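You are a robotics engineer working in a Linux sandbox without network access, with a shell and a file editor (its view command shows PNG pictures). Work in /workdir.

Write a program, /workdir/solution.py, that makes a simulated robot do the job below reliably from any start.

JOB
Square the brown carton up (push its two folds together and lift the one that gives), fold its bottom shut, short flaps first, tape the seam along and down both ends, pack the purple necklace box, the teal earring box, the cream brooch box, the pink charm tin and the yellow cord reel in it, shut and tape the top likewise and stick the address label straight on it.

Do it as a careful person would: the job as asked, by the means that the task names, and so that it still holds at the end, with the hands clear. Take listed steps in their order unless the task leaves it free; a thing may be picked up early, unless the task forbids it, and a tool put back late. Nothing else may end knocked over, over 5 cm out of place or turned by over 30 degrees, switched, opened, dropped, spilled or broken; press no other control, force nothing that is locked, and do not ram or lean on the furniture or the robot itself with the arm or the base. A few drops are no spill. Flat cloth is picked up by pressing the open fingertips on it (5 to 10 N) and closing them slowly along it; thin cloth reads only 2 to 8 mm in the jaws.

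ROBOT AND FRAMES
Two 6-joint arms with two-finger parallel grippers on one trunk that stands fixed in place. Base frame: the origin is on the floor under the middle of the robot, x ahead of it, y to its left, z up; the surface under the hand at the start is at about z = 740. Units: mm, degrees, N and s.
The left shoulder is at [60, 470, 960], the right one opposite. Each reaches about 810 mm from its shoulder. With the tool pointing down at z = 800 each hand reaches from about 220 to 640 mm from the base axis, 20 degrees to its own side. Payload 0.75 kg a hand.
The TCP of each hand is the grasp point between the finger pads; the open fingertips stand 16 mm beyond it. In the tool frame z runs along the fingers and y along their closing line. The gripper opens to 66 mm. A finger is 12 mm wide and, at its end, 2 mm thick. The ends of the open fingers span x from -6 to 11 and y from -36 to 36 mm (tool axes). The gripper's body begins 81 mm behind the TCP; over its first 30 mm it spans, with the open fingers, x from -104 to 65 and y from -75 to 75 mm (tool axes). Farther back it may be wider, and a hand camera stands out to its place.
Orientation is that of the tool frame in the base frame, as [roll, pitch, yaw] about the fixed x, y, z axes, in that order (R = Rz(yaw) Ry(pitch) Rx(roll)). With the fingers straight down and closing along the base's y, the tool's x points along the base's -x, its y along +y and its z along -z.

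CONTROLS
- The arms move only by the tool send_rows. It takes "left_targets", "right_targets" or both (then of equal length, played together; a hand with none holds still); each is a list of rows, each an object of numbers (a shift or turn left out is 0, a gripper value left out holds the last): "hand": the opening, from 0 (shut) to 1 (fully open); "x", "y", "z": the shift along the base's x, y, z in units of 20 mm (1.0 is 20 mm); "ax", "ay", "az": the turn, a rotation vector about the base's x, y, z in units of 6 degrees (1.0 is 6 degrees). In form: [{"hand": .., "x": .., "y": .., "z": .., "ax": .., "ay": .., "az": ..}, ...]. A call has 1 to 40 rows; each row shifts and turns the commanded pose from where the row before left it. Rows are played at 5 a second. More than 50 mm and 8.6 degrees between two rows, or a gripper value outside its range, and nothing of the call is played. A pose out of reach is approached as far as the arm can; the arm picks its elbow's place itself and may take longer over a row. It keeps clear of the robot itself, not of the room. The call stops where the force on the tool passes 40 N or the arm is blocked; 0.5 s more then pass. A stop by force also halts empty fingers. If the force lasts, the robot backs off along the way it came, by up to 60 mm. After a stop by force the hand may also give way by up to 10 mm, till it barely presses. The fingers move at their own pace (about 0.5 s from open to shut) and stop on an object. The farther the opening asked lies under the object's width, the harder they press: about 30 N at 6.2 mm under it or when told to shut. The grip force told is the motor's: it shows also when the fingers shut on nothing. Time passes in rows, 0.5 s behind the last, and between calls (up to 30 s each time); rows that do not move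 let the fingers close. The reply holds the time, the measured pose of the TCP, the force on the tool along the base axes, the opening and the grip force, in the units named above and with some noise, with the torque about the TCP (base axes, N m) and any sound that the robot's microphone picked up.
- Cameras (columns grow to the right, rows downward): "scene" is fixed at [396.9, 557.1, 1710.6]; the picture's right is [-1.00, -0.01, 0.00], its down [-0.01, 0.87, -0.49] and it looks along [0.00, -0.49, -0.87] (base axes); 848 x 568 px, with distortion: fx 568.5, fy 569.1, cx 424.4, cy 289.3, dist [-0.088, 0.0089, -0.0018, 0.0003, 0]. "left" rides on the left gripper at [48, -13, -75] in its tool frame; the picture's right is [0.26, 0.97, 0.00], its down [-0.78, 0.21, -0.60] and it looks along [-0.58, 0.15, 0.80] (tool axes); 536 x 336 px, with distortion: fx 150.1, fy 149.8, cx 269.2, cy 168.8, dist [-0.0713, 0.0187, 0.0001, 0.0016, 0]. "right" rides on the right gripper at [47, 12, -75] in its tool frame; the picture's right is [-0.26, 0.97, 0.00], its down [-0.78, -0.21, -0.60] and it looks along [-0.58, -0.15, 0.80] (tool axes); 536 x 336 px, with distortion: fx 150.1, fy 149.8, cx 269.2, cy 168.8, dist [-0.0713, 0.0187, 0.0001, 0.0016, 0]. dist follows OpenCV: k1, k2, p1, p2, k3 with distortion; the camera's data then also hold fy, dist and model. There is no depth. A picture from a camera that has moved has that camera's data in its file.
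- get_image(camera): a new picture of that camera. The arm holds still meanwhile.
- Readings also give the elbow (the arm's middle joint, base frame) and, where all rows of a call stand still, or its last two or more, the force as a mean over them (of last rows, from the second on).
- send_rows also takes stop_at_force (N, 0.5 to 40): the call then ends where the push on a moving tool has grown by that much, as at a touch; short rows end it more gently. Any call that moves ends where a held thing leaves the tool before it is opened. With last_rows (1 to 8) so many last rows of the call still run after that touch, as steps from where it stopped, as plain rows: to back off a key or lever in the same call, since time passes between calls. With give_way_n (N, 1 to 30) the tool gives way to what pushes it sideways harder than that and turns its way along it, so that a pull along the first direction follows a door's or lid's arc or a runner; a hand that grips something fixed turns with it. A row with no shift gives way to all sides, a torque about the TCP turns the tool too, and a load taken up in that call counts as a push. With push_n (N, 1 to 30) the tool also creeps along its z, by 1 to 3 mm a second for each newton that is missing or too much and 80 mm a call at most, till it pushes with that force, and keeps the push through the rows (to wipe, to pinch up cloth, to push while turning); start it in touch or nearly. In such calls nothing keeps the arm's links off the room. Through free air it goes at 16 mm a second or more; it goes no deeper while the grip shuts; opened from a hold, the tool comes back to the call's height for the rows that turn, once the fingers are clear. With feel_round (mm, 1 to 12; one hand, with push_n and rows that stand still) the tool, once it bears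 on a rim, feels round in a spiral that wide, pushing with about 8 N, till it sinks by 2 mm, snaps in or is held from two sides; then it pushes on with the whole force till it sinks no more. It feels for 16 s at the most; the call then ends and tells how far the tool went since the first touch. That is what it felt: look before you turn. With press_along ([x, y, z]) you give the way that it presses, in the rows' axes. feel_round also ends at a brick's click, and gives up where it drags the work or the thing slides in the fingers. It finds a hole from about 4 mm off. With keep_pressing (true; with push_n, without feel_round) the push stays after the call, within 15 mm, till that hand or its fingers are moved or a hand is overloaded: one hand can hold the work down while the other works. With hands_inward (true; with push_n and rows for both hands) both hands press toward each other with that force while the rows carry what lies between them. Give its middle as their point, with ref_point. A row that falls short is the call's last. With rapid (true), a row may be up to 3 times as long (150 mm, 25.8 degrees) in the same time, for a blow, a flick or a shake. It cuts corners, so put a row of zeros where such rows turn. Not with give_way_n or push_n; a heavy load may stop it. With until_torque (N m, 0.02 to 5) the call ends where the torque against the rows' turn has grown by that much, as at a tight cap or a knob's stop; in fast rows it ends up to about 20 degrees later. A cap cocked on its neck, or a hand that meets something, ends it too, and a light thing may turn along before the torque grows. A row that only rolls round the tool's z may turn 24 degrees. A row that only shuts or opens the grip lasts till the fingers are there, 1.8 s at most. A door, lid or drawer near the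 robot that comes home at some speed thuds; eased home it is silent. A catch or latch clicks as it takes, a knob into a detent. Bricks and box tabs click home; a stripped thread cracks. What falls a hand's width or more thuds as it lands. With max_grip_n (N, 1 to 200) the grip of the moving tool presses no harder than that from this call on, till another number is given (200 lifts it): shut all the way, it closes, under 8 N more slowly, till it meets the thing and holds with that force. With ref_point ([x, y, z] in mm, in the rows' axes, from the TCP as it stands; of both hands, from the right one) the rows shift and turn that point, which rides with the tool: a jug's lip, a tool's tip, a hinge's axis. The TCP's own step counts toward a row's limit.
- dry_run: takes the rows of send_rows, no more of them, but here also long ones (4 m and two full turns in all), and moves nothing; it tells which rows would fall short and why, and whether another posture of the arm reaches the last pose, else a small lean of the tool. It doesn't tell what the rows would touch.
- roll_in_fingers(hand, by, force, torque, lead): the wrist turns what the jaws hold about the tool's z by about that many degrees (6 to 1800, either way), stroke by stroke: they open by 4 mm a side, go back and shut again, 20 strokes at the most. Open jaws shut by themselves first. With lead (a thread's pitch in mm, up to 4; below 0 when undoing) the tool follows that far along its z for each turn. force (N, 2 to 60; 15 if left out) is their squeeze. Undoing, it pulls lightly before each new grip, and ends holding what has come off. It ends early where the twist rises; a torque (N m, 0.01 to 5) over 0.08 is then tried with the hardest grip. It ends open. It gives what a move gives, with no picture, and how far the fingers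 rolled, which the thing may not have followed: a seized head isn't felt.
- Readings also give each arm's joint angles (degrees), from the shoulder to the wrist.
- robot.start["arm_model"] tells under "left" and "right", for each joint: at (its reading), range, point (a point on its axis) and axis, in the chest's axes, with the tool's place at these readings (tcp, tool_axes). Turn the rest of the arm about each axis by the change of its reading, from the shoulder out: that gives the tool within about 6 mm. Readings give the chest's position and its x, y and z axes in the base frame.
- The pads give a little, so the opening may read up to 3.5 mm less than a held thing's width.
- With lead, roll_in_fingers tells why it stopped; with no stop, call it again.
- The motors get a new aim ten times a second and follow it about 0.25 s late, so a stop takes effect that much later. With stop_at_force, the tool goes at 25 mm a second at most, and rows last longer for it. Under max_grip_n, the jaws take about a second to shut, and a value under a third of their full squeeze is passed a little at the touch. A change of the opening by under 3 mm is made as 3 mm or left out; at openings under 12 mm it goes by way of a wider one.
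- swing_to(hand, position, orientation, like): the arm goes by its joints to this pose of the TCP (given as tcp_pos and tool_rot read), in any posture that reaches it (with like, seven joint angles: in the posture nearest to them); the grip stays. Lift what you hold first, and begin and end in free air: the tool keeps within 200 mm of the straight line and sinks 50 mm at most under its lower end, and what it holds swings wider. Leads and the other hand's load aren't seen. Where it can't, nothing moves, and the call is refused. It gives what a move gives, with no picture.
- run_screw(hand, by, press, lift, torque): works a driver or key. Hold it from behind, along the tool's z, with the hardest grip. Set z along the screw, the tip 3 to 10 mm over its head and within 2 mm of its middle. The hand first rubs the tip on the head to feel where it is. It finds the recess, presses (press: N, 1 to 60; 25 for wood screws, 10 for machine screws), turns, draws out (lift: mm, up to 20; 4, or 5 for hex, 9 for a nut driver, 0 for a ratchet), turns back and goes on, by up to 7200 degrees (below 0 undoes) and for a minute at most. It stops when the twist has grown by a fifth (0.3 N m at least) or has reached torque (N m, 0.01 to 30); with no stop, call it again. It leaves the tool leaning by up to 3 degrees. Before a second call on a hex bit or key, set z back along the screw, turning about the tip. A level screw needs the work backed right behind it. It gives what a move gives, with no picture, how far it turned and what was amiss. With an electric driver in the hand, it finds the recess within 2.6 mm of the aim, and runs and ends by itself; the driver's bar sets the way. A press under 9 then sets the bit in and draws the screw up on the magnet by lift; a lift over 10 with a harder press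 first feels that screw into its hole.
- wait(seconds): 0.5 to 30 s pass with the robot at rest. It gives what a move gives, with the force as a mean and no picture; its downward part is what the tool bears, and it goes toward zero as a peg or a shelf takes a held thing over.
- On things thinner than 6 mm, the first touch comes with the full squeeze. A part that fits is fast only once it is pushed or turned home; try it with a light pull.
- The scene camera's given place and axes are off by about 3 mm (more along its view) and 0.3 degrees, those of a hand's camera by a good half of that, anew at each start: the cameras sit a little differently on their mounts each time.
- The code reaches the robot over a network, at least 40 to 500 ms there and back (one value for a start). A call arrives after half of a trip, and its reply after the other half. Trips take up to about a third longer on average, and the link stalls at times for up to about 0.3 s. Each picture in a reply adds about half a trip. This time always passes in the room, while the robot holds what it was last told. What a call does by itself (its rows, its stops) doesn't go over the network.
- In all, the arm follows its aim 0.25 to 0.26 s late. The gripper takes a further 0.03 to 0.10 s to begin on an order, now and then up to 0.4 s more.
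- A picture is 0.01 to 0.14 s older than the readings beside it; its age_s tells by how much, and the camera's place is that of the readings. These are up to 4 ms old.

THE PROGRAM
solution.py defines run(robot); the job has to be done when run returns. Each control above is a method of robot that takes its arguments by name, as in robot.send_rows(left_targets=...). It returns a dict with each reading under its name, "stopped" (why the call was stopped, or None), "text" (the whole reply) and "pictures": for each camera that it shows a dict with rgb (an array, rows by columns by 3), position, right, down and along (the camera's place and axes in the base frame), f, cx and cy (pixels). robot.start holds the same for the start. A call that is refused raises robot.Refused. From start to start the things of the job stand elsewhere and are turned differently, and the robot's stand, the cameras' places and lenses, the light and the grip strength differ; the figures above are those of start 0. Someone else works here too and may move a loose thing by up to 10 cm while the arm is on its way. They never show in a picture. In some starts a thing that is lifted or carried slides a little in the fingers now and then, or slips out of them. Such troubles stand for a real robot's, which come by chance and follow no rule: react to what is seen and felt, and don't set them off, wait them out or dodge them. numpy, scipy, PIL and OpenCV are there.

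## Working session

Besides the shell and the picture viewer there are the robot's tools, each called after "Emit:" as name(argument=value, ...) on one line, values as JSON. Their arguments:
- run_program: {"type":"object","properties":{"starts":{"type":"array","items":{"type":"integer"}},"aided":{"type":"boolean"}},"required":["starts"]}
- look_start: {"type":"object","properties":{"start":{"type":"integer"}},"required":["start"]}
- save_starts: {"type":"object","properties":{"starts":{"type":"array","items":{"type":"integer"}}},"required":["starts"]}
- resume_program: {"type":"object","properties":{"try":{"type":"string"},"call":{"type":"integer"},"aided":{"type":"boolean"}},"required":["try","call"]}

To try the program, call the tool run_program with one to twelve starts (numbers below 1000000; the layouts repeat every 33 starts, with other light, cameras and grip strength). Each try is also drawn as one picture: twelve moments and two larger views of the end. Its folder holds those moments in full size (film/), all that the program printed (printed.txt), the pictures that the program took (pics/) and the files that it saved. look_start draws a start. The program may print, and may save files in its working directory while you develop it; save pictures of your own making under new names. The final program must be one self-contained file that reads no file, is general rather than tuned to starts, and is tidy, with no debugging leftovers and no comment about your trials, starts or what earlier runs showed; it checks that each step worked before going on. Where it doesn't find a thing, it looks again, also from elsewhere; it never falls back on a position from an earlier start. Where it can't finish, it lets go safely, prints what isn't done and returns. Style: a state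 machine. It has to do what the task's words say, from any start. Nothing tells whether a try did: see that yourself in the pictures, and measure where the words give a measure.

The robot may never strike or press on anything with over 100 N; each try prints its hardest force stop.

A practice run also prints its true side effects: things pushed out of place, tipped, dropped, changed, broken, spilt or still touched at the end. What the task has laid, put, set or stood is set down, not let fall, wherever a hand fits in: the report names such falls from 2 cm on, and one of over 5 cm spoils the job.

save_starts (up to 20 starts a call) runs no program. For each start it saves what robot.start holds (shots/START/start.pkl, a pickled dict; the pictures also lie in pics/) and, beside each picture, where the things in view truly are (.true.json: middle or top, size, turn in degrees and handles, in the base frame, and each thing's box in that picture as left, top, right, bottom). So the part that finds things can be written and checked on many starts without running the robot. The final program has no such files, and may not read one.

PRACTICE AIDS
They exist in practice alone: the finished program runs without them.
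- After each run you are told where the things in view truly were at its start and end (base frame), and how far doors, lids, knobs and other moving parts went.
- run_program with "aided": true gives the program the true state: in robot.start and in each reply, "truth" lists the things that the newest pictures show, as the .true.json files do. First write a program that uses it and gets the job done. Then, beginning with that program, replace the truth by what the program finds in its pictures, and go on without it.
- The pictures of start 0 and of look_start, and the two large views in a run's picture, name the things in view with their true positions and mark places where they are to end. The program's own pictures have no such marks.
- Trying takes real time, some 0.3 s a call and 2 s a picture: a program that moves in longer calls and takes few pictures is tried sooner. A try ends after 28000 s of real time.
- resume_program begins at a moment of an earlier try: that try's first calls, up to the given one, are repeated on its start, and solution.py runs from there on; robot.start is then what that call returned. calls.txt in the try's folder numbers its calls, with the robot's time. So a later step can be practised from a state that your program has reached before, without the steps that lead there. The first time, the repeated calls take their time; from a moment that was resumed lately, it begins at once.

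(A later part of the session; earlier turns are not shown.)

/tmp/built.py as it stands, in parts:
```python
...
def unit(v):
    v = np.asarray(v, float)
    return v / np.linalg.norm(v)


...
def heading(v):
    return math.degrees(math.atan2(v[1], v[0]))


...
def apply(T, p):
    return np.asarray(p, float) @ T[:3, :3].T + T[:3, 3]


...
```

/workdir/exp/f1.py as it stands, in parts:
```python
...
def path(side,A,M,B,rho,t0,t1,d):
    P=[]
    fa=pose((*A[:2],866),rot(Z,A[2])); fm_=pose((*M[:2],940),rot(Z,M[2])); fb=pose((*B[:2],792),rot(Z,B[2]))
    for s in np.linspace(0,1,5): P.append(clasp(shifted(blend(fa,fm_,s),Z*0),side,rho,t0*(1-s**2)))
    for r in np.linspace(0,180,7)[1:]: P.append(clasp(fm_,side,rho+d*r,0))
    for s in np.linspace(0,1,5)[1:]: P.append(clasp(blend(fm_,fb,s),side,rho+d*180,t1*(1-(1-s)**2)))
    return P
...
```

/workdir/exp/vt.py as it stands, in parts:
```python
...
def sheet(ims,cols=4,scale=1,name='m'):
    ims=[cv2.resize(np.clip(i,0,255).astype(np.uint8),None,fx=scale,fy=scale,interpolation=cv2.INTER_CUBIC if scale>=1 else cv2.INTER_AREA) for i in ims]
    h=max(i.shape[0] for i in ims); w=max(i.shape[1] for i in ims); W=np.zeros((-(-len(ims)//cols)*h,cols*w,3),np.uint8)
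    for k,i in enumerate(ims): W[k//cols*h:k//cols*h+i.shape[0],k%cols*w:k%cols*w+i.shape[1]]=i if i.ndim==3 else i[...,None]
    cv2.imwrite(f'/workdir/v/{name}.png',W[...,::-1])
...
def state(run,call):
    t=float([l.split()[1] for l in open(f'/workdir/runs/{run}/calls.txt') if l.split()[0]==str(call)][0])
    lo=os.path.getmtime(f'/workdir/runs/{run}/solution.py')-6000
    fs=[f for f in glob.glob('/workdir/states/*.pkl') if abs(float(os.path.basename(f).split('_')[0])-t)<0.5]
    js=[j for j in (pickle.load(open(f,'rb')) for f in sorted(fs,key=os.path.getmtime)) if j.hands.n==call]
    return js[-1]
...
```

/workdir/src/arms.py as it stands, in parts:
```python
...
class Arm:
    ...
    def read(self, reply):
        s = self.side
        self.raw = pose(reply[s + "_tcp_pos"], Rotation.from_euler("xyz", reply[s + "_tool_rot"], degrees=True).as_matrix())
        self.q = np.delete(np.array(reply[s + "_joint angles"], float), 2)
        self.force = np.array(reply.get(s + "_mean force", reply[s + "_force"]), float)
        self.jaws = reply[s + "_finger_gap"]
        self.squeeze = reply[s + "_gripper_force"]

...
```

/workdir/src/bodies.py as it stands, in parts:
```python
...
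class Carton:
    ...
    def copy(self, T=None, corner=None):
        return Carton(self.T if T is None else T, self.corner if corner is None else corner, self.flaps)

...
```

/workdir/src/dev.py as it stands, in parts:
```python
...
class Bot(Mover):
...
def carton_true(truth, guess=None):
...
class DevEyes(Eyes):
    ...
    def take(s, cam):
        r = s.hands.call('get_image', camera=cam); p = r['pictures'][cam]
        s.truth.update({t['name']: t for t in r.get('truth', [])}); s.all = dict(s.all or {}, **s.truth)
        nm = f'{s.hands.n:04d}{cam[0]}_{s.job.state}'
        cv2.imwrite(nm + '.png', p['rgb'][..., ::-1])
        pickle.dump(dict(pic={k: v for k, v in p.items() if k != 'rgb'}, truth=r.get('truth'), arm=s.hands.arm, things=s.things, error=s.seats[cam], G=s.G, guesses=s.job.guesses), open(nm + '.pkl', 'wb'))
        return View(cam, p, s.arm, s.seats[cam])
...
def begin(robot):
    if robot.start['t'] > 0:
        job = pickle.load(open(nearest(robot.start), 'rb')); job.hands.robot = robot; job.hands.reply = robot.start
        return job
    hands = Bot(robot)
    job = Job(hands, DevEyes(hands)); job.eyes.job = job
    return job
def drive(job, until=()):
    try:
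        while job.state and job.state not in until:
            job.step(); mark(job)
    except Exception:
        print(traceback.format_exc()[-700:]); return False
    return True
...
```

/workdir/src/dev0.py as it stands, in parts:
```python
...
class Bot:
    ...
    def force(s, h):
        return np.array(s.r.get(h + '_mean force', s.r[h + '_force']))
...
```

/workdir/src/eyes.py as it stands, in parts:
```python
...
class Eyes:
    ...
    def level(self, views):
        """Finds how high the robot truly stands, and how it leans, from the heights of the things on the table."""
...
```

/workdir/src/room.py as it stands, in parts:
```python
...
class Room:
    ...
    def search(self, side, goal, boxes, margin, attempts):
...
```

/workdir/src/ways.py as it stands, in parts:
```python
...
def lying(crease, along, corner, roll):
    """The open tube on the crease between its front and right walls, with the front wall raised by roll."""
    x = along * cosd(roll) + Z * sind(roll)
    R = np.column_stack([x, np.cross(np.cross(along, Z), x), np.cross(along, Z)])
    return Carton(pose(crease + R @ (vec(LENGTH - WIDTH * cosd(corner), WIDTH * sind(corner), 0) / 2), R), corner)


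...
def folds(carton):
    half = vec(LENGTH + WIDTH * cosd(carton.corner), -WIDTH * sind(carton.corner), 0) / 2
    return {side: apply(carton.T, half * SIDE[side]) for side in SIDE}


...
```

```bash
cd /workdir
sed -n '/^def begin/,$p' src/dev.py; sed -n '/^class Bot/,/^class DevEyes/p' src/dev.py | head -50; sed -n '/^class Mover/,$p' src/arms.py
```

```text
def begin(robot):
    if robot.start['t'] > 0:
        job = pickle.load(open(nearest(robot.start), 'rb')); job.hands.robot = robot; job.hands.reply = robot.start
        return job
    hands = Bot(robot)
    job = Job(hands, DevEyes(hands)); job.eyes.job = job
    return job
def drive(job, until=()):
    try:
        while job.state and job.state not in until:
            job.step(); mark(job)
    except Exception:
        print(traceback.format_exc()[-700:]); return False
    return True
CAMS = dict(left=([48, -13, -75], [[0.26, 0.97, 0], [-0.78, 0.21, -0.6], [-0.58, 0.15, 0.8]]), right=([47, 12, -75], [[-0.26, 0.97, 0], [-0.78, -0.21, -0.6], [-0.58, -0.15, 0.8]]))
def camera_pose(h, p, target, up=Z, low=22):
    """tool pose with the camera at p, the target `low` degrees above the picture's middle"""
    u, _, vt = np.linalg.svd(np.column_stack(CAMS[h][1])); C = u @ vt @ rot(X, low)
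    a = unit(target - p); d = unit(-up + a * (up @ a)); W = np.column_stack([np.cross(d, a), d, a])
    return place(CAMS[h][0], p, W @ C.T)
def trace(job, cams=('scene',), what='carton'):
    """prints the truth after every move"""
    hands = job.hands; play = Bot.play
    def traced(s, *a, **k):
        r = play(s, *a, **k); e = job.eyes; e.truth = {}
        for cam in cams: e.take(cam)
        if what == 'carton' and any(k.startswith('brown') for k in e.truth):
            trace.c = carton_true(e.truth, getattr(trace, 'c', job.carton)); c = trace.c.copy(e.G @ trace.c.T)
            print('   ', s.n, f'c={fm(c.T[:3,3])} roll={np.degrees(np.arcsin(c.T[2,0])):.0f} tip={np.degrees(np.arcsin(c.T[2,2])):.0f} th={c.corner:.0f} low={min(b.frame(300)[:,2].min() for b in c.boxes()):.0f}', 'tips', *(fm(apply(inv(c.T), apply(s.arm[h].at, EDGE + Y * y)) - apply(inv(c.T), folds(c)[h])) for h in SIDE for y in (33, -33)), 'F', *(fm(s.arm[h].force[1:]) for h in SIDE))
        elif what in e.truth: t = e.truth[what]; print('   ', s.n, t['centre'], t.get('yaw'), t.get('tilt'), t.get('foot_top_z')); s.show()
        return r
    Bot.play = traced
def roller(j, tag=''):
    e = j.eyes; a = j.arm['right']; e.truth = {}; e.take('scene')
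    if 'red tape gun' not in e.truth: e.take('right')
    c = carton_true(e.truth, j.carton.copy(inv(e.G) @ j.carton.T)); S = seam_frame(c); T = gun_true(e.truth['red tape gun'], a.at @ a.hold); M = inv(seam_frame(j.carton))
    print(tag, 'goal', fm(apply(M @ a.goal @ a.hold, ROLLER)), 'at', fm(apply(M @ a.at @ a.hold, ROLLER)), 'true', fm(apply(inv(S) @ T, ROLLER)), 'play', fm(to_rotvec((inv(a.at @ a.hold) @ e.G @ T)[:3, :3])), 'carton', fm((M @ e.G @ S)[:2, 3]), 'F', fm(M[:3, :3] @ a.force), 'rips', j.hands.heard['rip'])
class Bot(Mover):
    n = 0
    def __getstate__(s): return {k: v for k, v in s.__dict__.items() if k not in ('robot', 'reply')}
    def call(s, name, **kw):
        s.n += 1
        if not hasattr(s, 'heard'): s.heard = collections.Counter()
        r = super().call(name, **kw)
        for l in r['text'].split('\n'):
            if 'heard' in l and set(re.findall(r'\w+', l)) - {'heard', 'rip'}: print(f'    [{s.n}]', l)
        return r
    def play(s, *a, **kw):
        r = super().play(*a, **kw)
        if r: print(f'    [{s.n}] STOP', r[:400 if 'FULL' in os.environ else 90])
        return r
    def free(s, left=None, right=None, **kw):
        try: super().free(left, right, **kw)
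        finally:
            for h, w in (('left', left), ('right', right)):
                if w is not None and gap(s.arm[h].at, w[-1] if isinstance(w, list) else w)[0] > 5: s.show('SHORT', h[0])
    def show(s, tag='', hands='lr'):
        out = f'  [{s.n}] {tag}'
        for h in SIDE:
            if h[0] not in hands: continue
            a = s.arm[h]; T = a.at; G = a.goal
            out += f' | {h[0].upper()} p={fm(T[:3,3])} e={fm(T[:3,3]-G[:3,3])} r={fm(to_rotvec(T[:3,:3]@G[:3,:3].T))} F={fm(a.force)} j={a.jaws:.0f}'
        print(out)
def gun_true(t, prior):
    c = np.array(t['centre']); h = np.array(t['handles'][0]) - c
    def res(v):
        R = from_rotvec(v) @ prior[:3, :3]
        return np.r_[R @ vec(-93.2, -17, 0) - h, np.degrees(np.arccos(np.clip(R[2, 2], -1, 1))) - t['tilt'], wrap(heading(R[:, 0]) - t['yaw']) * np.hypot(*R[:2, 0]), v * 0.05]
    return pose(c, from_rotvec(least_squares(res, vec(.1, .1, .1)).x) @ prior[:3, :3])
def carton_true(truth, guess=None):
    if guess is None:
        t = truth['brown carton']; A = rot(Z, t['yaw'] + 180) @ X; guess = Carton(pose(t['centre'], np.column_stack([A, Z, np.cross(A, Z)])))
    c = guess.copy(); T0 = c.T; obs = []
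    for k, t in truth.items():
        if not k.startswith('brown carton') or 'inside' in k: continue
        w = k.split()[2:]
        if not w: obs.append(('wall', 'front', t))
        elif w[1] == 'wall':
            obs.append(('wall', w[0], t)); c.corner = t['now'] if w[0] != 'back' else 180 - t['now']
        else:
            e = TOP if w[1] == 'top' else BOTTOM; c.flaps[e, w[0]] = t['now']; obs.append((e, w[0], t))
    if not obs: return c
    def res(v):
        c.T = pose(T0[:3, 3] + v[:3], from_rotvec(v[3:]) @ T0[:3, :3]); r = [v * 0.003]
        for e, w, t in obs:
            if e == 'wall': r.append(c.wall(w)[:3, 3] - t['centre'])
            else:
```

```bash
cd /workdir; cat > exp/sq.py <<'E'
"""squaring study: sq.study(job) prints tips vs folds after each move and saves crops of the hand pictures to v/m.png"""
from vt import *
class Enough(BaseException): pass
def study(j, first=0, last=99, show=True, side='right', until=('check', 'recover')):
    hands, play, n0, crops = j.hands, Bot.play, [0], []
    def traced(s, *a, **k):
        r = play(s, *a, **k); n0[0] += 1
        if n0[0] >= first:
            e = j.eyes; e.truth = {}
            for cam in ('scene', side):
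                reply = s.robot.get_image(camera=cam); s.n += 1
                for t in reply['truth']: e.truth[t['name']] = t
            im = np.ascontiguousarray(reply['pictures'][side]['rgb'][85:195, 170:370]).astype(np.float32)
            cv2.putText(im, str(n0[0]), (2, 10), 0, 0.35, (255, 255, 255)); crops.append(im)
            study.c = carton_true(e.truth, getattr(study, 'c', j.carton)); c = study.c.copy(e.G @ study.c.T)
            rel = {h: apply(s.arm[h].at, EDGE) - folds(c)[h] for h in SIDE}; way = np.cross(Z, level(c.T[:3, 2]))
            if show: print(n0[0], f'th={c.corner:.0f} roll={np.degrees(np.arcsin(c.T[2,0])):.0f} tip={np.degrees(np.arcsin(c.T[2,2])):.0f}',
                  *(f'{h[0]}: out {rel[h] @ way * SIDE[h]:.0f} up {rel[h][2]:.0f} z {apply(s.arm[h].at, EDGE)[2] - 740:.0f} F {s.arm[h].force @ way * SIDE[h]:.0f}' for h in SIDE))
        if n0[0] >= last: raise Enough
        return r
    Bot.play = traced
    try: drive(j, until)
    except Enough: pass
    Bot.play = play
    sheet(crops, 4, 1.9)
E
grep -n "truth" src/dev.py | head -8 | cut -c1-220
cat > solution.py <<'E'
import sys; sys.path[:0]=['/workdir/src','/workdir/exp']
from sq import *
def run(robot):
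    study(begin(robot), first=12)
E
```

```text
1:"""Development helpers: resumable state, truth, printing."""
53:def carton_true(truth, guess=None):
55:        t = truth['brown carton']; A = rot(Z, t['yaw'] + 180) @ X; guess = Carton(pose(t['centre'], np.column_stack([A, Z, np.cross(A, Z)])))
57:    for k, t in truth.items():
76:def true_things(truth):
78:    for k, t in truth.items():
84:    truth = {}; all = None; G = np.eye(4)
86:        s.truth = {}; return super().look(*cams)
```

```bash
cd /workdir; sed -n 84,100p src/dev.py | cut -c1-250
```

```text
    truth = {}; all = None; G = np.eye(4)
    def look(s, *cams):
        s.truth = {}; return super().look(*cams)
    def take(s, cam):
        r = s.hands.call('get_image', camera=cam); p = r['pictures'][cam]
        s.truth.update({t['name']: t for t in r.get('truth', [])}); s.all = dict(s.all or {}, **s.truth)
        nm = f'{s.hands.n:04d}{cam[0]}_{s.job.state}'
        cv2.imwrite(nm + '.png', p['rgb'][..., ::-1])
        pickle.dump(dict(pic={k: v for k, v in p.items() if k != 'rgb'}, truth=r.get('truth'), arm=s.hands.arm, things=s.things, error=s.seats[cam], G=s.G, guesses=s.job.guesses), open(nm + '.pkl', 'wb'))
        return View(cam, p, s.arm, s.seats[cam])
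    def survey(s, views):
        s.quiet = True; m = super().survey(views); s.quiet = False
        json.dump(s.all, open('layout.json', 'w')); pickle.dump(s.things, open('things.pkl', 'wb'))
        print('grip', [s.arm[h].squeeze for h in SIDE])
        if s.all and not m:
            th = true_things(s.all); th['carton'] = carton_true(s.all); N = [n for n in th if n not in ('feeder', 'board')]
            A = np.array([th[n].T[:3, 3] for n in N]); B = np.array([s.things[n].T[:3, 3] for n in N])
```

Emit:
resume_program(try="143_start122", call=67, aided=true)

```text
start 122: the program ran to its end; ended at 216 s after 69 calls; force stops 0; side effects: none; picture: runs/147_start122/film.png
truly, at the start (base frame, mm): brown carton middle [430.0, 40.0, 742.0], turned -90.0 degrees; purple necklace box middle [641.0, 285.0, 765.0], turned -105.0 degrees; brown carton inside top [385.0, 40.0, 818.0], turned -90.0 degrees; teal earring box middle [553.0, 352.0, 767.0], turned -105.0 degrees; cream brooch box middle [534.0, 260.0, 766.0], turned -104.0 degrees; pink charm tin middle [455.0, 372.0, 768.0], turned -102.0 degrees; yellow cord reel middle [436.0, 280.0, 769.0], turned -102.0 degrees; address label middle [354.0, -460.0, 815.0], turned -90.0 degrees; grey project board middle [538.0, 306.0, 745.0], turned -102.0 degrees; brown carton back bottom flap middle [341.0, -110.0, 751.0], turned to 0.0 degrees (shut 90.0, open 0.0); brown carton front bottom flap middle [341.0, 40.0, 742.0], turned to 0.0 degrees (shut 90.0, open 0.0); brown carton left bottom flap middle [345.0, 75.0, 748.0], turned to 0.0 degrees (shut 90.0, open 0.0); brown carton back wall middle [430.0, -110.0, 751.0], turned to 178.0 degrees (shut 90.0, open 0.0); brown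 carton left wall middle [430.0, 75.0, 748.0], turned to 2.0 degrees (shut 90.0, open 0.0); brown carton left top flap middle [515.0, 75.0, 748.0], turned to 0.0 degrees (shut 90.0, open 0.0); brown carton back top flap middle [519.0, -110.0, 751.0], turned to 0.0 degrees (shut 90.0, open 0.0)
truly, at the end (base frame, mm): brown carton middle [472.0, -60.0, 742.0], turned -90.0 degrees; purple necklace box middle [641.0, 285.0, 765.0], turned -105.0 degrees; teal earring box middle [553.0, 352.0, 767.0], turned -105.0 degrees; cream brooch box middle [534.0, 260.0, 766.0], turned -104.0 degrees; pink charm tin middle [455.0, 372.0, 768.0], turned -102.0 degrees; yellow cord reel middle [436.0, 280.0, 769.0], turned -102.0 degrees; address label middle [354.0, -460.0, 815.0], turned -90.0 degrees; brown carton left wall middle [472.0, 50.0, 819.0], turned to 88.7 degrees (shut 90.0, open 0.0); brown carton left top flap middle [557.0, 50.0, 819.0], turned to 0.0 degrees (shut 90.0, open 0.0); brown carton left bottom flap middle [388.0, 50.0, 819.0], turned to 0.0 degrees (shut 90.0, open 0.0); brown carton right wall middle [472.0, -174.0, 819.0], turned to 88.7 degrees (shut 90.0, open 0.0); brown carton right bottom flap middle [387.0, -173.0, 818.0], turned to 0.1 degrees (shut 90.0, open 0.0); brown carton right top flap middle [557.0, -174.0, 818.0], turned to 0.1 degrees (shut 90.0, open 0.0); red tape gun middle [461.0, -310.0, 769.0], turned 0.0 degrees; brown carton back wall middle [472.0, -63.0, 895.0], turned to 91.3 degrees (shut 90.0, open 0.0); brown carton back top flap middle [561.0, -64.0, 895.0], turned to 0.0 degrees (shut 90.0, open 0.0)
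truly, parts that move: brown carton back bottom flap turns from 90 (shut) to 0 (open) degrees: 0 at the start, 0 to 0 on the way, 0 at the end; brown carton front bottom flap turns from 90 (shut) to 0 (open) degrees: 0 at the start, 0 to 0 on the way, 0 at the end; brown carton left bottom flap turns from 90 (shut) to 0 (open) degrees: 0 at the start, 0 to 0 on the way, 0 at the end; brown carton back wall turns from 90 (shut) to 0 (open) degrees: 178 at the start, 45 to 178 on the way, 91.3 at the end; brown carton left wall turns from 90 (shut) to 0 (open) degrees: 2 at the start, 2 to 135 on the way, 88.7 at the end; brown carton left top flap turns from 90 (shut) to 0 (open) degrees: 0 at the start, 0 to 0 on the way, 0 at the end; brown carton back top flap turns from 90 (shut) to 0 (open) degrees: 0 at the start, 0 to 0 on the way, 0 at the end; brown carton front top flap turns from 90 (shut) to 0 (open) degrees: 0 at the start, 0 to 0 on the way, 0 at the end
    [81] {l:456.5,160.4,745.0 r:387.6,-219.4,749.1} [21, 7]
    [82] {l:456.5,160.4,745.0 r:387.2,-215.1,746.9} [21, 14]
12 th=2 roll=0 tip=-0 l: out 7 up 1 z 5 F 7 r: out 1 up -2 z 7 F 9
    [85] {l:456.5,160.4,745.0 r:388.6,-211.7,746.9} [21, 14]
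13 th=2 roll=0 tip=-0 l: out 3 up 1 z 5 F 7 r: out 1 up 0 z 9 F 8
    [88] {l:456.5,160.4,745.0 r:390.2,-207.2,748.6} [21, 14]
14 th=2 roll=0 tip=-0 l: out -0 up -0 z 5 F 18 r: out 0 up 1 z 9 F 14
    [91] {l:456.5,160.4,744.8 r:388.9,-203.4,749.1} [27, 17]
15 th=2 roll=0 tip=0 l: out -0 up -0 z 5 F 7 r: out 1 up 2 z 12 F 3
16 th=4 roll=0 tip=0 l: out -1 up -0 z 5 F 11 r: out 0 up 2 z 16 F 6
17 th=6 roll=0 tip=1 l: out -1 up -0 z 5 F 15 r: out 1 up 1 z 21 F 9
    [100] pinched {l:744.9 r:745.9} {l:449.5,159.8,745.3 r:380.0,-202.8,761.1} [26, 20]
18 th=13 roll=6 tip=-0 l: out -1 up -1 z 26 F 17 r: out 0 up 1 z 23 F 18
19 th=23 roll=10 tip=-0 l: out -1 up -1 z 42 F 12 r: out 1 up 1 z 39 F 10
20 th=35 roll=15 tip=-0 l: out -0 up -1 z 58 F 1 r: out 0 up 1 z 57 F -3
21 th=45 roll=18 tip=0 l: out -0 up -0 z 72 F -3 r: out 1 up 1 z 72 F -6
22 th=60 roll=24 tip=0 l: out -0 up -1 z 95 F -3 r: out 1 up 1 z 95 F -7
23 th=78 roll=31 tip=-0 l: out -0 up -1 z 120 F 2 r: out 1 up 1 z 120 F 1
24 th=101 roll=39 tip=-0 l: out 1 up -1 z 147 F 3 r: out 2 up 2 z 144 F 2
25 th=102 roll=39 tip=0 l: out 1 up -1 z 146 F 15 r: out 1 up 2 z 146 F 2
26 th=135 roll=45 tip=1 l: out 1 up -1 z 159 F 19 r: out 3 up 3 z 158 F 12
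27 th=95 roll=4 tip=0 l: out 1 up -4 z 14 F 11 r: out -1 up 7 z 160 F 2
28 th=91 roll=0 tip=0 l: out 19 up 10 z 14 F -11 r: out -0 up 6 z 160 F 1
29 th=89 roll=0 tip=-0 l: out 20 up 90 z 94 F 1 r: out 39 up 1 z 154 F -6
```

View /workdir/v/m.png

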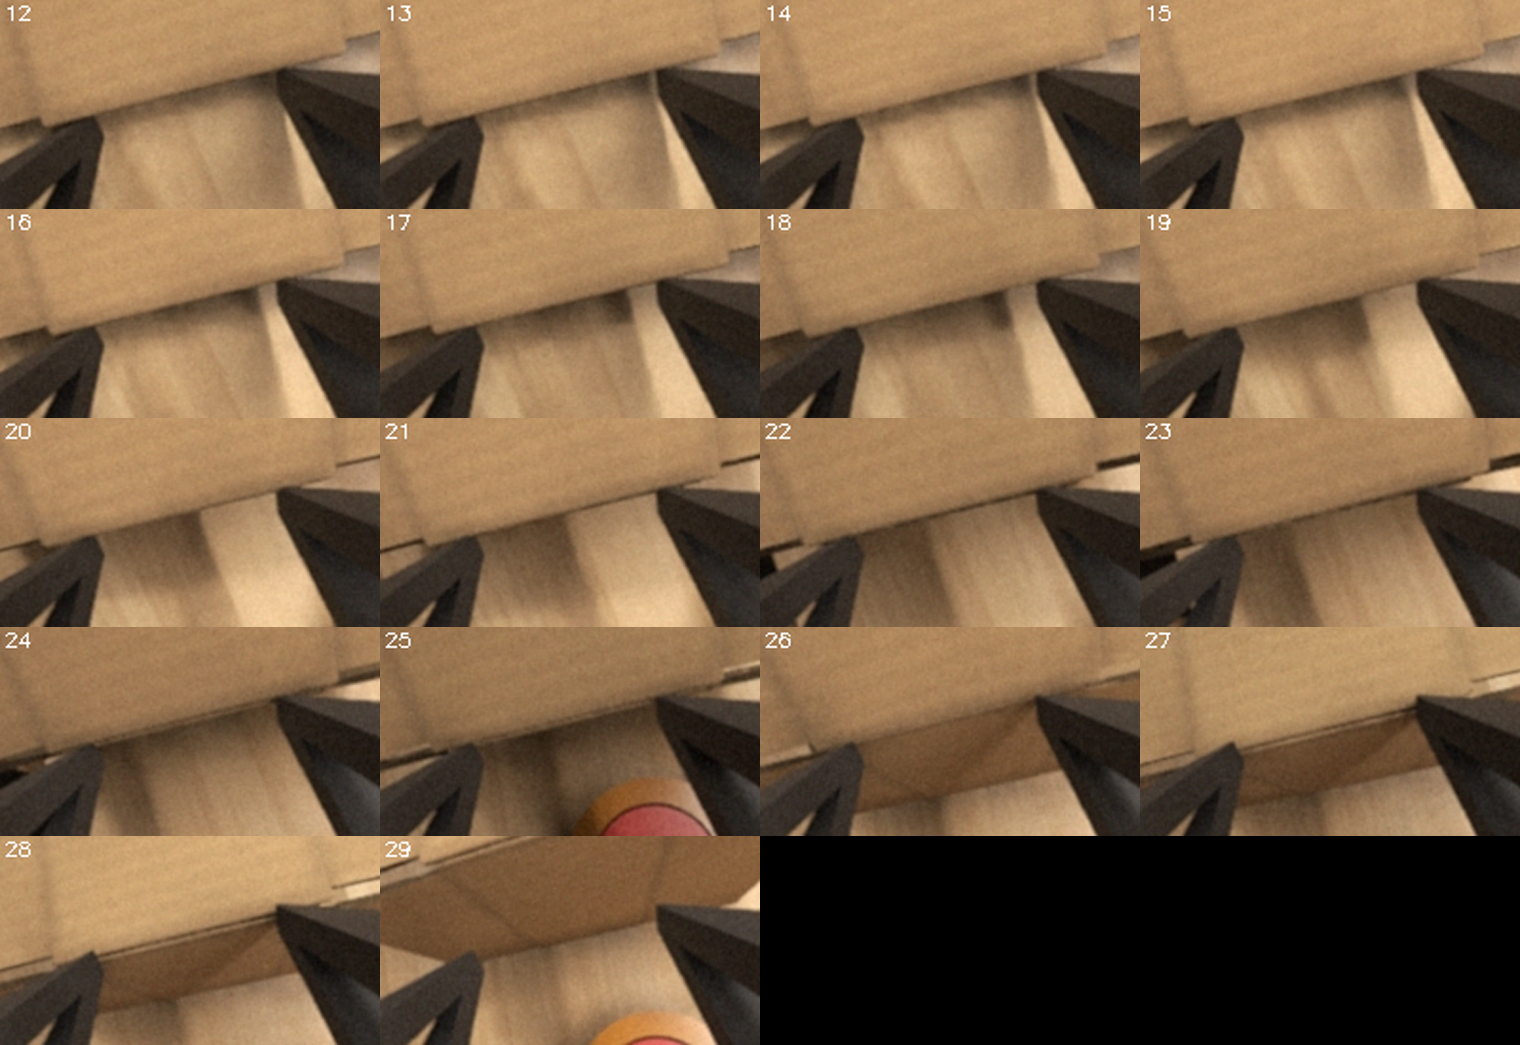

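```bash
cd /workdir; cat >> exp/sq.py <<'E'
def peek(robot):
    j = begin(robot); s = j.hands; e = j.eyes; e.truth = {}; crops = []
    for cam in ('scene', 'left', 'right'):
        reply = robot.get_image(camera=cam)
        for t in reply['truth']: e.truth[t['name']] = t
        if cam != 'scene': crops.append(np.ascontiguousarray(reply['pictures'][cam]['rgb'][75:205, 160:380]).astype(np.float32))
    guess = lying(vec(420, -80, 745), Y, 40, 15)
    c = carton_true(e.truth, guess); c = c.copy(e.G @ c.T); way = np.cross(Z, level(c.T[:3, 2]))
    print(f'th={c.corner:.0f} roll={np.degrees(np.arcsin(c.T[2,0])):.0f} tip={np.degrees(np.arcsin(c.T[2,2])):.0f}')
    for h in SIDE:
        print(h, *(f'| out {r @ way * SIDE[h]:.1f} up {r[2]:.1f} along {r @ c.T[:3, 2]:.0f}' for y in (-34, 34) for r in [apply(s.arm[h].at, EDGE + Y * y) - folds(c)[h]]))
    sheet(crops, 2, 2)
E
cat > solution.py <<'E'
import sys; sys.path[:0]=['/workdir/src','/workdir/exp']
from sq import *
def run(robot):
    peek(robot)
E
cd exp; python3 - <<'E'
from vt import *
for run,calls in (('143_start122',range(88,99)),('143_start122',range(145,156)),('143_start121',range(70,81))):
    print(run)
    for n in calls:
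        j=state(run,n); a=j.arm; e={h:apply(a[h].at,EDGE) for h in SIDE}; g={h:apply(a[h].goal,EDGE) for h in SIDE}; w=unit(e['left']-e['right'])
        print(n,'apart %.0f goal %.0f'%(np.linalg.norm(e['left']-e['right']),np.linalg.norm(g['left']-g['right'])),'z %.0f %.0f goal %.0f %.0f'%(e['left'][2],e['right'][2],g['left'][2],g['right'][2]),'F %.0f %.0f'%(a['left'].force@w,-a['right'].force@w), 'yaw %.1f'%(heading(w)-heading(g['left']-g['right'])))
E
```

```text
143_start122Traceback (most recent call last):
  File "<stdin>", line 5, in <module>
  File "/workdir/exp/vt.py", line 41, in state
    return js[-1]
           ~~^^^^
IndexError: list index out of range
```

Emit:
resume_program(try="143_start122", call=92, aided=true)

```text
start 122: the program crashed; ended at 177 s after 0 calls; force stops 0; side effects: none; picture: runs/148_start122/film.png
truly, at the start (base frame, mm): brown carton middle [430.0, 40.0, 742.0], turned -90.0 degrees; purple necklace box middle [641.0, 285.0, 765.0], turned -105.0 degrees; brown carton inside top [385.0, 40.0, 818.0], turned -90.0 degrees; teal earring box middle [553.0, 352.0, 767.0], turned -105.0 degrees; cream brooch box middle [534.0, 260.0, 766.0], turned -104.0 degrees; pink charm tin middle [455.0, 372.0, 768.0], turned -102.0 degrees; yellow cord reel middle [436.0, 280.0, 769.0], turned -102.0 degrees; address label middle [354.0, -460.0, 815.0], turned -90.0 degrees; grey project board middle [538.0, 306.0, 745.0], turned -102.0 degrees; brown carton back bottom flap middle [341.0, -110.0, 751.0], turned to 0.0 degrees (shut 90.0, open 0.0); brown carton front bottom flap middle [341.0, 40.0, 742.0], turned to 0.0 degrees (shut 90.0, open 0.0); brown carton left bottom flap middle [345.0, 75.0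, 748.0], turned to 0.0 degrees (shut 90.0, open 0.0); brown carton back wall middle [430.0, -110.0, 751.0], turned to 178.0 degrees (shut 90.0, open 0.0); brown carton left wall middle [430.0, 75.0, 748.0], turned to 2.0 degrees (shut 90.0, open 0.0); brown carton left top flap middle [515.0, 75.0, 748.0], turned to 0.0 degrees (shut 90.0, open 0.0); brown carton back top flap middle [519.0, -110.0, 751.0], turned to 0.0 degrees (shut 90.0, open 0.0)
truly, at the end (base frame, mm): purple necklace box middle [641.0, 285.0, 765.0], turned -105.0 degrees; brown carton inside top [388.0, 73.0, 818.0], turned -99.0 degrees; teal earring box middle [553.0, 352.0, 767.0], turned -105.0 degrees; cream brooch box middle [534.0, 260.0, 766.0], turned -104.0 degrees; pink charm tin middle [455.0, 372.0, 768.0], turned -102.0 degrees; yellow cord reel middle [436.0, 280.0, 769.0], turned -102.0 degrees; address label middle [354.0, -460.0, 815.0], turned -90.0 degrees; brown carton left wall middle [438.0, 101.0, 756.0], turned to 7.6 degrees (shut 90.0, open 0.0); brown carton right wall middle [401.0, -117.0, 752.0], turned to 7.6 degrees (shut 90.0, open 0.0); brown carton left bottom flap middle [354.0, 115.0, 755.0], turned to 0.1 degrees (shut 90.0, open 0.0); brown carton left top flap middle [521.0, 87.0, 755.0], turned to 0.2 degrees (shut 90.0, open 0.0); brown carton back wall middle [407.0, -81.0, 765.0], turned to 172.4 degrees (shut 90.0, open 0.0); brown carton right bottom flap middle [318.0, -103.0, 752.0], turned to 0.1 degrees (shut 90.0, open 0.0); brown carton right top flap middle [485.0, -131.0, 752.0], turned to 0.5 degrees (shut 90.0, open 0.0); brown carton front bottom flap middle [344.0, 80.0, 742.0], turned to 0.5 degrees (shut 90.0, open 0.0); brown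 carton front top flap middle [519.0, 51.0, 742.0], turned to 0.4 degrees (shut 90.0, open 0.0)
truly, parts that move: brown carton back bottom flap turns from 90 (shut) to 0 (open) degrees: 0 at the start, 0 to 0 on the way, -0 at the end; brown carton front bottom flap turns from 90 (shut) to 0 (open) degrees: 0 at the start, 0 to 0.5 on the way, 0.5 at the end; brown carton left bottom flap turns from 90 (shut) to 0 (open) degrees: 0 at the start, 0 to 0.1 on the way, 0.1 at the end; brown carton back wall turns from 90 (shut) to 0 (open) degrees: 178 at the start, 146 to 178 on the way, 172.4 at the end; brown carton left wall turns from 90 (shut) to 0 (open) degrees: 2 at the start, 2 to 34 on the way, 7.6 at the end; brown carton left top flap turns from 90 (shut) to 0 (open) degrees: 0 at the start, 0 to 0.2 on the way, 0.2 at the end; brown carton back top flap turns from 90 (shut) to 0 (open) degrees: 0 at the start, 0 to 0 on the way, 0 at the end; brown carton front top flap turns from 90 (shut) to 0 (open) degrees: 0 at the start, 0 to 0.8 on the way, 0.4 at the end
Traceback (most recent call last):
  File "solution.py", line 4, in run
    peek(robot)
    ~~~~^^^^^^^
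  File "/workdir/exp/sq.py", line 27, in peek
    j = begin(robot); s = j.hands; e = j.eyes; e.truth = {}; crops = []
  File "/workdir/src/dev.py", line 148, in begin
    job = pickle.load(open(nearest(robot.start), 'rb')); job.hands.robot = robot; job.hands.reply = robot.start
                           ~~~~~~~^^^^^^^^^^^^^
  File "/workdir/src/dev.py", line 15, in nearest
    return '/workdir/states/' + min(c)[2]
                                ~~~^^^
ValueError: min() iterable argument is empty
```

```bash
cd /workdir; cp exp/peek.txt solution.py; awk '{printf "%s:%s ", $1,substr($4,1,1)}' runs/145_start144/calls.txt | cut -c200-620
```

```text
g 43:g 44:s 45:w 46:g 47:g 48:g 49:s 50:w 51:g 52:g 53:g 54:s 55:s 56:s 57:s 58:s 59:s 60:s 61:w 62:g 63:g 64:g 65:s 66:w 67:g 68:g 69:g 70:s 71:s 72:s 73:s 74:s 75:s 76:s 77:w 78:g 79:g 80:g 81:s 82:w 83:g 84:g 85:g 86:s 87:s 88:s 89:s 90:s 91:s 92:s 93:s 94:s 95:s 96:s 97:s 98:s 99:s 100:s 101:s 102:s 103:s 104:s 105:s 106:s 107:s 108:s 109:s 110:s 111:s 112:s 113:s 114:w 115:g 116:g 117:g 118:s 119:w 120:g 121:g 12
```

Emit:
resume_program(try="145_start145", call=84)

```text
start 145: the program ran to its end; ended at 174 s after 3 calls; force stops 0; side effects: order carton is still touched; order carton right is still touched; order carton left is still touched; picture: runs/149_start145/film.png
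truly, at the start (base frame, mm): brown carton middle [424.0, 11.0, 742.0], turned -93.0 degrees; purple necklace box middle [709.0, 307.0, 765.0], turned -75.0 degrees; brown carton inside top [380.0, 13.0, 818.0], turned -93.0 degrees; teal earring box middle [599.0, 322.0, 767.0], turned -75.0 degrees; cream brooch box middle [628.0, 233.0, 766.0], turned -75.0 degrees; pink charm tin middle [504.0, 292.0, 768.0], turned -72.0 degrees; yellow cord reel middle [533.0, 202.0, 769.0], turned -72.0 degrees; address label middle [393.0, -562.0, 815.0], turned -56.0 degrees; brown carton back bottom flap middle [328.0, -135.0, 751.0], turned to 0.0 degrees (shut 90.0, open 0.0); brown carton back wall middle [417.0, -139.0, 751.0], turned to 178.0 degrees (shut 90.0, open 0.0); brown carton front bottom flap middle [336.0, 15.0, 742.0], turned to 0.0 degrees (shut 90.0, open 0.0); brown carton back top flap middle [505.0, -144.0, 751.0], turned to 0.0 degrees (shut 90.0, open 0.0); brown carton left bottom flap middle [341.0, 50.0, 748.0], turned to 0.0 degrees (shut 90.0, open 0.0); brown carton left wall middle [426.0, 46.0, 748.0], turned to 2.0 degrees (shut 90.0, open 0.0); red tape gun middle [431.0, -346.0, 769.0], turned 8.0 degrees; brown carton front top flap middle [513.0, 6.0, 742.0], turned to 0.0 degrees (shut 90.0, open 0.0)
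truly, at the end (base frame, mm): brown carton middle [389.0, 18.0, 748.0], turned -98.0 degrees; purple necklace box middle [709.0, 307.0, 765.0], turned -75.0 degrees; brown carton inside top [344.0, 28.0, 825.0], turned -98.0 degrees; teal earring box middle [599.0, 322.0, 767.0], turned -75.0 degrees; cream brooch box middle [628.0, 233.0, 766.0], turned -75.0 degrees; pink charm tin middle [504.0, 292.0, 768.0], turned -72.0 degrees; yellow cord reel middle [533.0, 202.0, 769.0], turned -72.0 degrees; address label middle [393.0, -562.0, 815.0], turned -56.0 degrees; brown carton left wall middle [393.0, 53.0, 753.0], turned to 2.0 degrees (shut 90.0, open 0.0); brown carton left top flap middle [477.0, 42.0, 754.0], turned to 0.0 degrees (shut 90.0, open 0.0); brown carton right top flap middle [448.0, -176.0, 760.0], turned to -0.0 degrees (shut 90.0, open 0.0); brown carton back wall middle [369.0, -130.0, 764.0], turned to 178.0 degrees (shut 90.0, open 0.0); brown carton left bottom flap middle [309.0, 65.0, 752.0], turned to 0.0 degrees (shut 90.0, open 0.0); brown carton right bottom flap middle [280.0, -153.0, 759.0], turned to -0.0 degrees (shut 90.0, open 0.0); red tape gun middle [431.0, -346.0, 769.0], turned 8.0 degrees; brown carton front top flap middle [477.0, 7.0, 749.0], turned to 0.0 degrees (shut 90.0, open 0.0)
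truly, parts that move: brown carton back bottom flap turns from 90 (shut) to 0 (open) degrees: 0 at the start, 0 to 0 on the way, 0 at the end; brown carton back wall turns from 90 (shut) to 0 (open) degrees: 178 at the start, 178 to 178 on the way, 178 at the end; brown carton front bottom flap turns from 90 (shut) to 0 (open) degrees: 0 at the start, 0 to 0 on the way, 0 at the end; brown carton back top flap turns from 90 (shut) to 0 (open) degrees: 0 at the start, 0 to 0 on the way, 0 at the end; brown carton left bottom flap turns from 90 (shut) to 0 (open) degrees: 0 at the start, 0 to 0 on the way, 0 at the end; brown carton left wall turns from 90 (shut) to 0 (open) degrees: 2 at the start, 2 to 2 on the way, 2 at the end; brown carton front top flap turns from 90 (shut) to 0 (open) degrees: 0 at the start, 0 to 0 on the way, 0 at the end; brown carton left top flap turns from 90 (shut) to 0 (open) degrees: 0 at the start, 0 to 0 on the way, 0 at the end
{'left_tcp_pos': [407.1, 138.7, 756.0], 'left_tool_rot': [179.7, -23.6, -99.4], 'left_force': [20.1, 11.1, -3.2], 'right_tcp_pos': [350.5, -252.7, 771.1], 'right_tool_rot': [177.4, -20.9, 84.3], 'right_force': [10.5, -13.5, -8.6]}
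```

Emit:
resume_program(try="145_start145", call=87)

```text
start 145: the program ran to its end; ended at 178 s after 3 calls; force stops 0; side effects: order carton is still touched; order carton right is still touched; order carton left is still touched; picture: runs/150_start145/film.png
truly, at the start (base frame, mm): brown carton middle [424.0, 11.0, 742.0], turned -93.0 degrees; purple necklace box middle [709.0, 307.0, 765.0], turned -75.0 degrees; brown carton inside top [380.0, 13.0, 818.0], turned -93.0 degrees; teal earring box middle [599.0, 322.0, 767.0], turned -75.0 degrees; cream brooch box middle [628.0, 233.0, 766.0], turned -75.0 degrees; pink charm tin middle [504.0, 292.0, 768.0], turned -72.0 degrees; yellow cord reel middle [533.0, 202.0, 769.0], turned -72.0 degrees; address label middle [393.0, -562.0, 815.0], turned -56.0 degrees; brown carton back bottom flap middle [328.0, -135.0, 751.0], turned to 0.0 degrees (shut 90.0, open 0.0); brown carton back wall middle [417.0, -139.0, 751.0], turned to 178.0 degrees (shut 90.0, open 0.0); brown carton front bottom flap middle [336.0, 15.0, 742.0], turned to 0.0 degrees (shut 90.0, open 0.0); brown carton back top flap middle [505.0, -144.0, 751.0], turned to 0.0 degrees (shut 90.0, open 0.0); brown carton left bottom flap middle [341.0, 50.0, 748.0], turned to 0.0 degrees (shut 90.0, open 0.0); brown carton left wall middle [426.0, 46.0, 748.0], turned to 2.0 degrees (shut 90.0, open 0.0); red tape gun middle [431.0, -346.0, 769.0], turned 8.0 degrees; brown carton front top flap middle [513.0, 6.0, 742.0], turned to 0.0 degrees (shut 90.0, open 0.0)
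truly, at the end (base frame, mm): brown carton middle [392.0, 23.0, 788.0], turned -97.0 degrees; purple necklace box middle [709.0, 307.0, 765.0], turned -75.0 degrees; brown carton inside top [349.0, 31.0, 865.0], turned -97.0 degrees; teal earring box middle [599.0, 322.0, 767.0], turned -75.0 degrees; cream brooch box middle [628.0, 233.0, 766.0], turned -75.0 degrees; pink charm tin middle [504.0, 292.0, 768.0], turned -72.0 degrees; yellow cord reel middle [533.0, 202.0, 769.0], turned -72.0 degrees; address label middle [393.0, -562.0, 815.0], turned -56.0 degrees; brown carton left wall middle [396.0, 58.0, 794.0], turned to 2.0 degrees (shut 90.0, open 0.0); brown carton left top flap middle [481.0, 47.0, 793.0], turned to 0.0 degrees (shut 90.0, open 0.0); brown carton right top flap middle [452.0, -171.0, 795.0], turned to -0.0 degrees (shut 90.0, open 0.0); brown carton back wall middle [373.0, -125.0, 801.0], turned to 178.0 degrees (shut 90.0, open 0.0); brown carton right bottom flap middle [284.0, -149.0, 797.0], turned to -0.0 degrees (shut 90.0, open 0.0); brown carton left bottom flap middle [312.0, 69.0, 795.0], turned to 0.0 degrees (shut 90.0, open 0.0); red tape gun middle [431.0, -346.0, 769.0], turned 8.0 degrees; brown carton back top flap middle [461.0, -137.0, 800.0], turned to 0.0 degrees (shut 90.0, open 0.0)
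truly, parts that move: brown carton back bottom flap turns from 90 (shut) to 0 (open) degrees: 0 at the start, 0 to 0 on the way, 0 at the end; brown carton back wall turns from 90 (shut) to 0 (open) degrees: 178 at the start, 178 to 178 on the way, 178 at the end; brown carton front bottom flap turns from 90 (shut) to 0 (open) degrees: 0 at the start, 0 to 0 on the way, 0 at the end; brown carton back top flap turns from 90 (shut) to 0 (open) degrees: 0 at the start, 0 to 0 on the way, 0 at the end; brown carton left bottom flap turns from 90 (shut) to 0 (open) degrees: 0 at the start, 0 to 0 on the way, 0 at the end; brown carton left wall turns from 90 (shut) to 0 (open) degrees: 2 at the start, 2 to 2 on the way, 2 at the end; brown carton front top flap turns from 90 (shut) to 0 (open) degrees: 0 at the start, 0 to 0.3 on the way, 0.3 at the end; brown carton left top flap turns from 90 (shut) to 0 (open) degrees: 0 at the start, 0 to 0 on the way, 0 at the end
{'left_tcp_pos': [410.3, 144.4, 797.7], 'left_tool_rot': [178.4, -24.7, -98.6], 'left_force': [14.4, 5.7, -9.4], 'right_tcp_pos': [355.5, -248.4, 804.1], 'right_tool_rot': [177.5, -22.9, 84.1], 'right_force': [9.3, -7.5, -7.6]}
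```

```bash
cd /workdir
python3 - <<'E'
import re,glob
rows=[]
for d in sorted(glob.glob('runs/10[78]_*')+glob.glob('runs/11[89]_*')+glob.glob('runs/143_*')):
    L=open(d+'/log.txt').read().split('\n')
    for i,l in enumerate(L):
        if 'pinched' in l and '{l:' in L[i-1]:
            num=lambda s:[float(x) for x in re.findall(r'-?\d+\.?\d*',s.split(']',1)[1])]
            p=num(l); q=num(L[i-1]); q0=num(L[i-2])
            if p[7]>790: continue
            m=re.search(r'th=(\d+)',' '.join(L[i+1:i+3]))
            out='SLIP' if 'slipped' in L[i+1] else 'ok' if m and int(m[1])>70 else 'BAD'
            rows.append((round(q[5]-p[1],1),round(q0[5]-p[1],1),round(q[2]-p[0],1),out,d[5:].replace('_start','/'),int(p[8]),int(p[9])))
for r in sorted(rows): print(*r[:4],*(r[4:] if r[3]!='ok' else r[5:]),end=' | ')
E
sed -n '/^class Mover/,/def free/p' src/room.py | grep -n "def move" -A42 | cut -d- -f2- | cut -c1-170; grep -n "def move" src/*.py
```

```text
-0.2 0.2 0.0 ok 22 23 | 0.6 0.3 1.0 ok 27 16 | 0.8 0.7 -0.1 ok 23 21 | 0.9 0.1 0.4 ok 20 21 | 0.9 0.4 0.3 ok 26 17 | 1.0 1.7 0.9 ok 23 18 | 1.0 2.0 -0.1 ok 14 25 | 1.2 1.3 0.2 ok 27 20 | 1.2 1.7 -0.1 ok 15 25 | 1.4 1.7 0.3 ok 25 21 | 1.5 0.4 0.5 ok 21 20 | 1.7 1.8 -0.2 ok 21 24 | 1.8 0.6 0.3 ok 20 16 | 1.8 2.0 0.1 SLIP 108/37 21 15 | 1.9 0.9 0.1 ok 23 18 | 1.9 2.0 0.6 BAD 143/122 25 19 | 2.0 2.1 0.7 ok 22 21 | 2.1 1.4 -0.5 ok 14 27 | 2.1 1.4 -0.1 ok 24 19 | 2.1 1.4 0.1 ok 19 24 | 2.3 2.7 0.3 ok 26 20 | 2.3 2.9 0.0 ok 28 15 | 2.4 1.4 -0.4 SLIP 118/70 14 14 | 2.5 1.4 0.5 BAD 143/122 24 17 | 2.5 1.6 0.0 ok 22 20 | 2.5 2.3 0.3 ok 21 19 | 2.5 2.5 0.4 ok 26 17 | 2.5 2.8 0.1 ok 19 25 | 2.6 2.1 -0.1 ok 26 18 | 2.6 2.2 0.0 ok 23 21 | 2.7 1.8 0.1 ok 25 16 | 2.7 1.8 0.2 ok 26 15 | 2.7 2.3 0.3 ok 23 17 | 2.7 2.7 0.1 ok 27 19 | 2.7 2.9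 0.0 ok 18 21 | 2.8 1.4 0.0 ok 26 19 | 2.8 1.7 0.6 ok 24 20 | 2.8 2.3 0.1 ok 22 24 | 2.8 2.5 0.4 ok 24 20 | 2.9 0.5 0.4 ok 27 15 | 2.9 1.4 -0.1 ok 23 17 | 3.0 2.4 0.0 ok 26 19 | 3.0 2.5 0.0 ok 19 21 | 3.1 2.1 0.1 ok 23 18 | 3.1 2.3 0.0 ok 25 15 | 3.2 1.1 0.0 ok 19 22 | 3.2 2.3 0.5 ok 20 16 | 3.2 2.5 -0.1 ok 20 18 | 3.2 2.9 0.1 ok 25 21 | 3.2 3.0 0.2 ok 24 19 | 3.4 2.1 0.1 ok 26 14 | 3.4 2.2 0.0 ok 25 16 | 3.4 2.3 0.0 ok 25 17 | 3.6 2.1 0.2 ok 21 16 | 3.6 2.3 0.4 ok 23 19 | 3.6 2.8 0.5 ok 25 22 | 3.6 3.6 0.2 ok 19 23 | 3.6 4.0 0.2 ok 20 24 | 3.7 1.5 0.3 ok 27 17 | 3.9 3.0 0.3 ok 24 17 | 4.3 2.6 0.4 SLIP 119/92 15 17 | 4.5 4.2 0.0 ok 17 22 | 4.6 3.1 0.4 SLIP 119/92 18 17 | 4.9 3.0 0.3 SLIP 119/88 18 10 | src/arms.py:168:    def move(self, left=None, right=None, step=25.0, turn=7.0, jaws=None, rest=1, push=None, least=1, **options):
src/bodies.py:34:    def moved(self, T, name=None):
src/eyes.py:201:        def moved(x):
```

```bash
cd /workdir; sed -n 168,225p src/arms.py
```

```text
    def move(self, left=None, right=None, step=25.0, turn=7.0, jaws=None, rest=1, push=None, least=1, **options):
        """Takes the tools straight through true poses, at so many mm and degrees a row."""
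        jaws = jaws or {}
        ways = {s: w if isinstance(w, list) else [w] for s, w in (("left", left), ("right", right)) if w is not None}
        here = {s: self.arm[s].goal for s in SIDE if s in {*ways, *jaws, *(push or ())}}
        joints = {s: [self.arm[s].aimed] for s in here}
        for i in range(max([len(w) for w in ways.values()], default=0)):
            there = {s: ways[s][min(i, len(ways[s]) - 1)] if s in ways else here[s] for s in here}
            n = max(least, math.ceil(max(max(d / step, a / turn) for d, a in (gap(here[s], there[s]) for s in here)) - 1e-6))
            for s in here:
                for k in range(n):
                    T = blend(here[s], there[s], (k + 1) / n)
                    q = self.arm[s].solve(T)
                    if q is None:
                        raise Trouble(f"the {s} hand cannot reach {np.round(T[:3, 3])}")
                    joints[s].append(q)
            here = there
        runs = {}
        for s, run in joints.items():
            before = self.arm[s].push
            after = np.asarray((push or {}).get(s, before), float)
            run = run[1:] or run * least
            run = [(q, before + (after - before) * (k + 1) / len(run)) for k, q in enumerate(run)]
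            runs[s] = run + run[-1:] * rest
        if stopped := self.play(runs, jaws, **options):
            raise Trouble(stopped.partition(" (the")[0])

    def persist(self, **options):
        """A move that is taken up once more if the robot stops at a jerk."""
        try:
            self.move(**options)
        except Trouble:
            self.move(**options)

    def spread(self, routes, step):
        """Rows of joint readings, as many for each arm, that lead along routes."""
        runs = {s: [self.arm[s].aimed] for s in routes}
        for s, route in routes.items():
            for q in route:
                last = runs[s][-1]
                n = math.ceil(max(gap(forward(s, last)[0], forward(s, q)[0])[0], np.abs(q - last).max() * 5.5) / step)
                runs[s] += list(np.linspace(last, q, n + 1)[1:]) + [q]
        count = max(map(len, runs.values()))
        return {s: (run + run[-1:] * count)[1:count] for s, run in runs.items()}

    def glide(self, runs, jaws):
        """Plays runs through free air. Gives the reason if the robot stopped, unless it has lost what it carried."""
        stopped = self.play({s: [(q, np.zeros(3)) for q in run] for s, run in runs.items()}, jaws)
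        if stopped and "left the tool" in stopped:
            raise Trouble("what the hand carried has slipped out")
        return stopped

    def grip(self, left=None, right=None, rest=3, **options):
        jaws = {s: v for s, v in (("left", left), ("right", right)) if v is not None}
        self.move(jaws=jaws, rest=rest, **options)

    def free(self, left=None, right=None, within=2.5, **options):
        """A move through free air that ends on the pose."""
```

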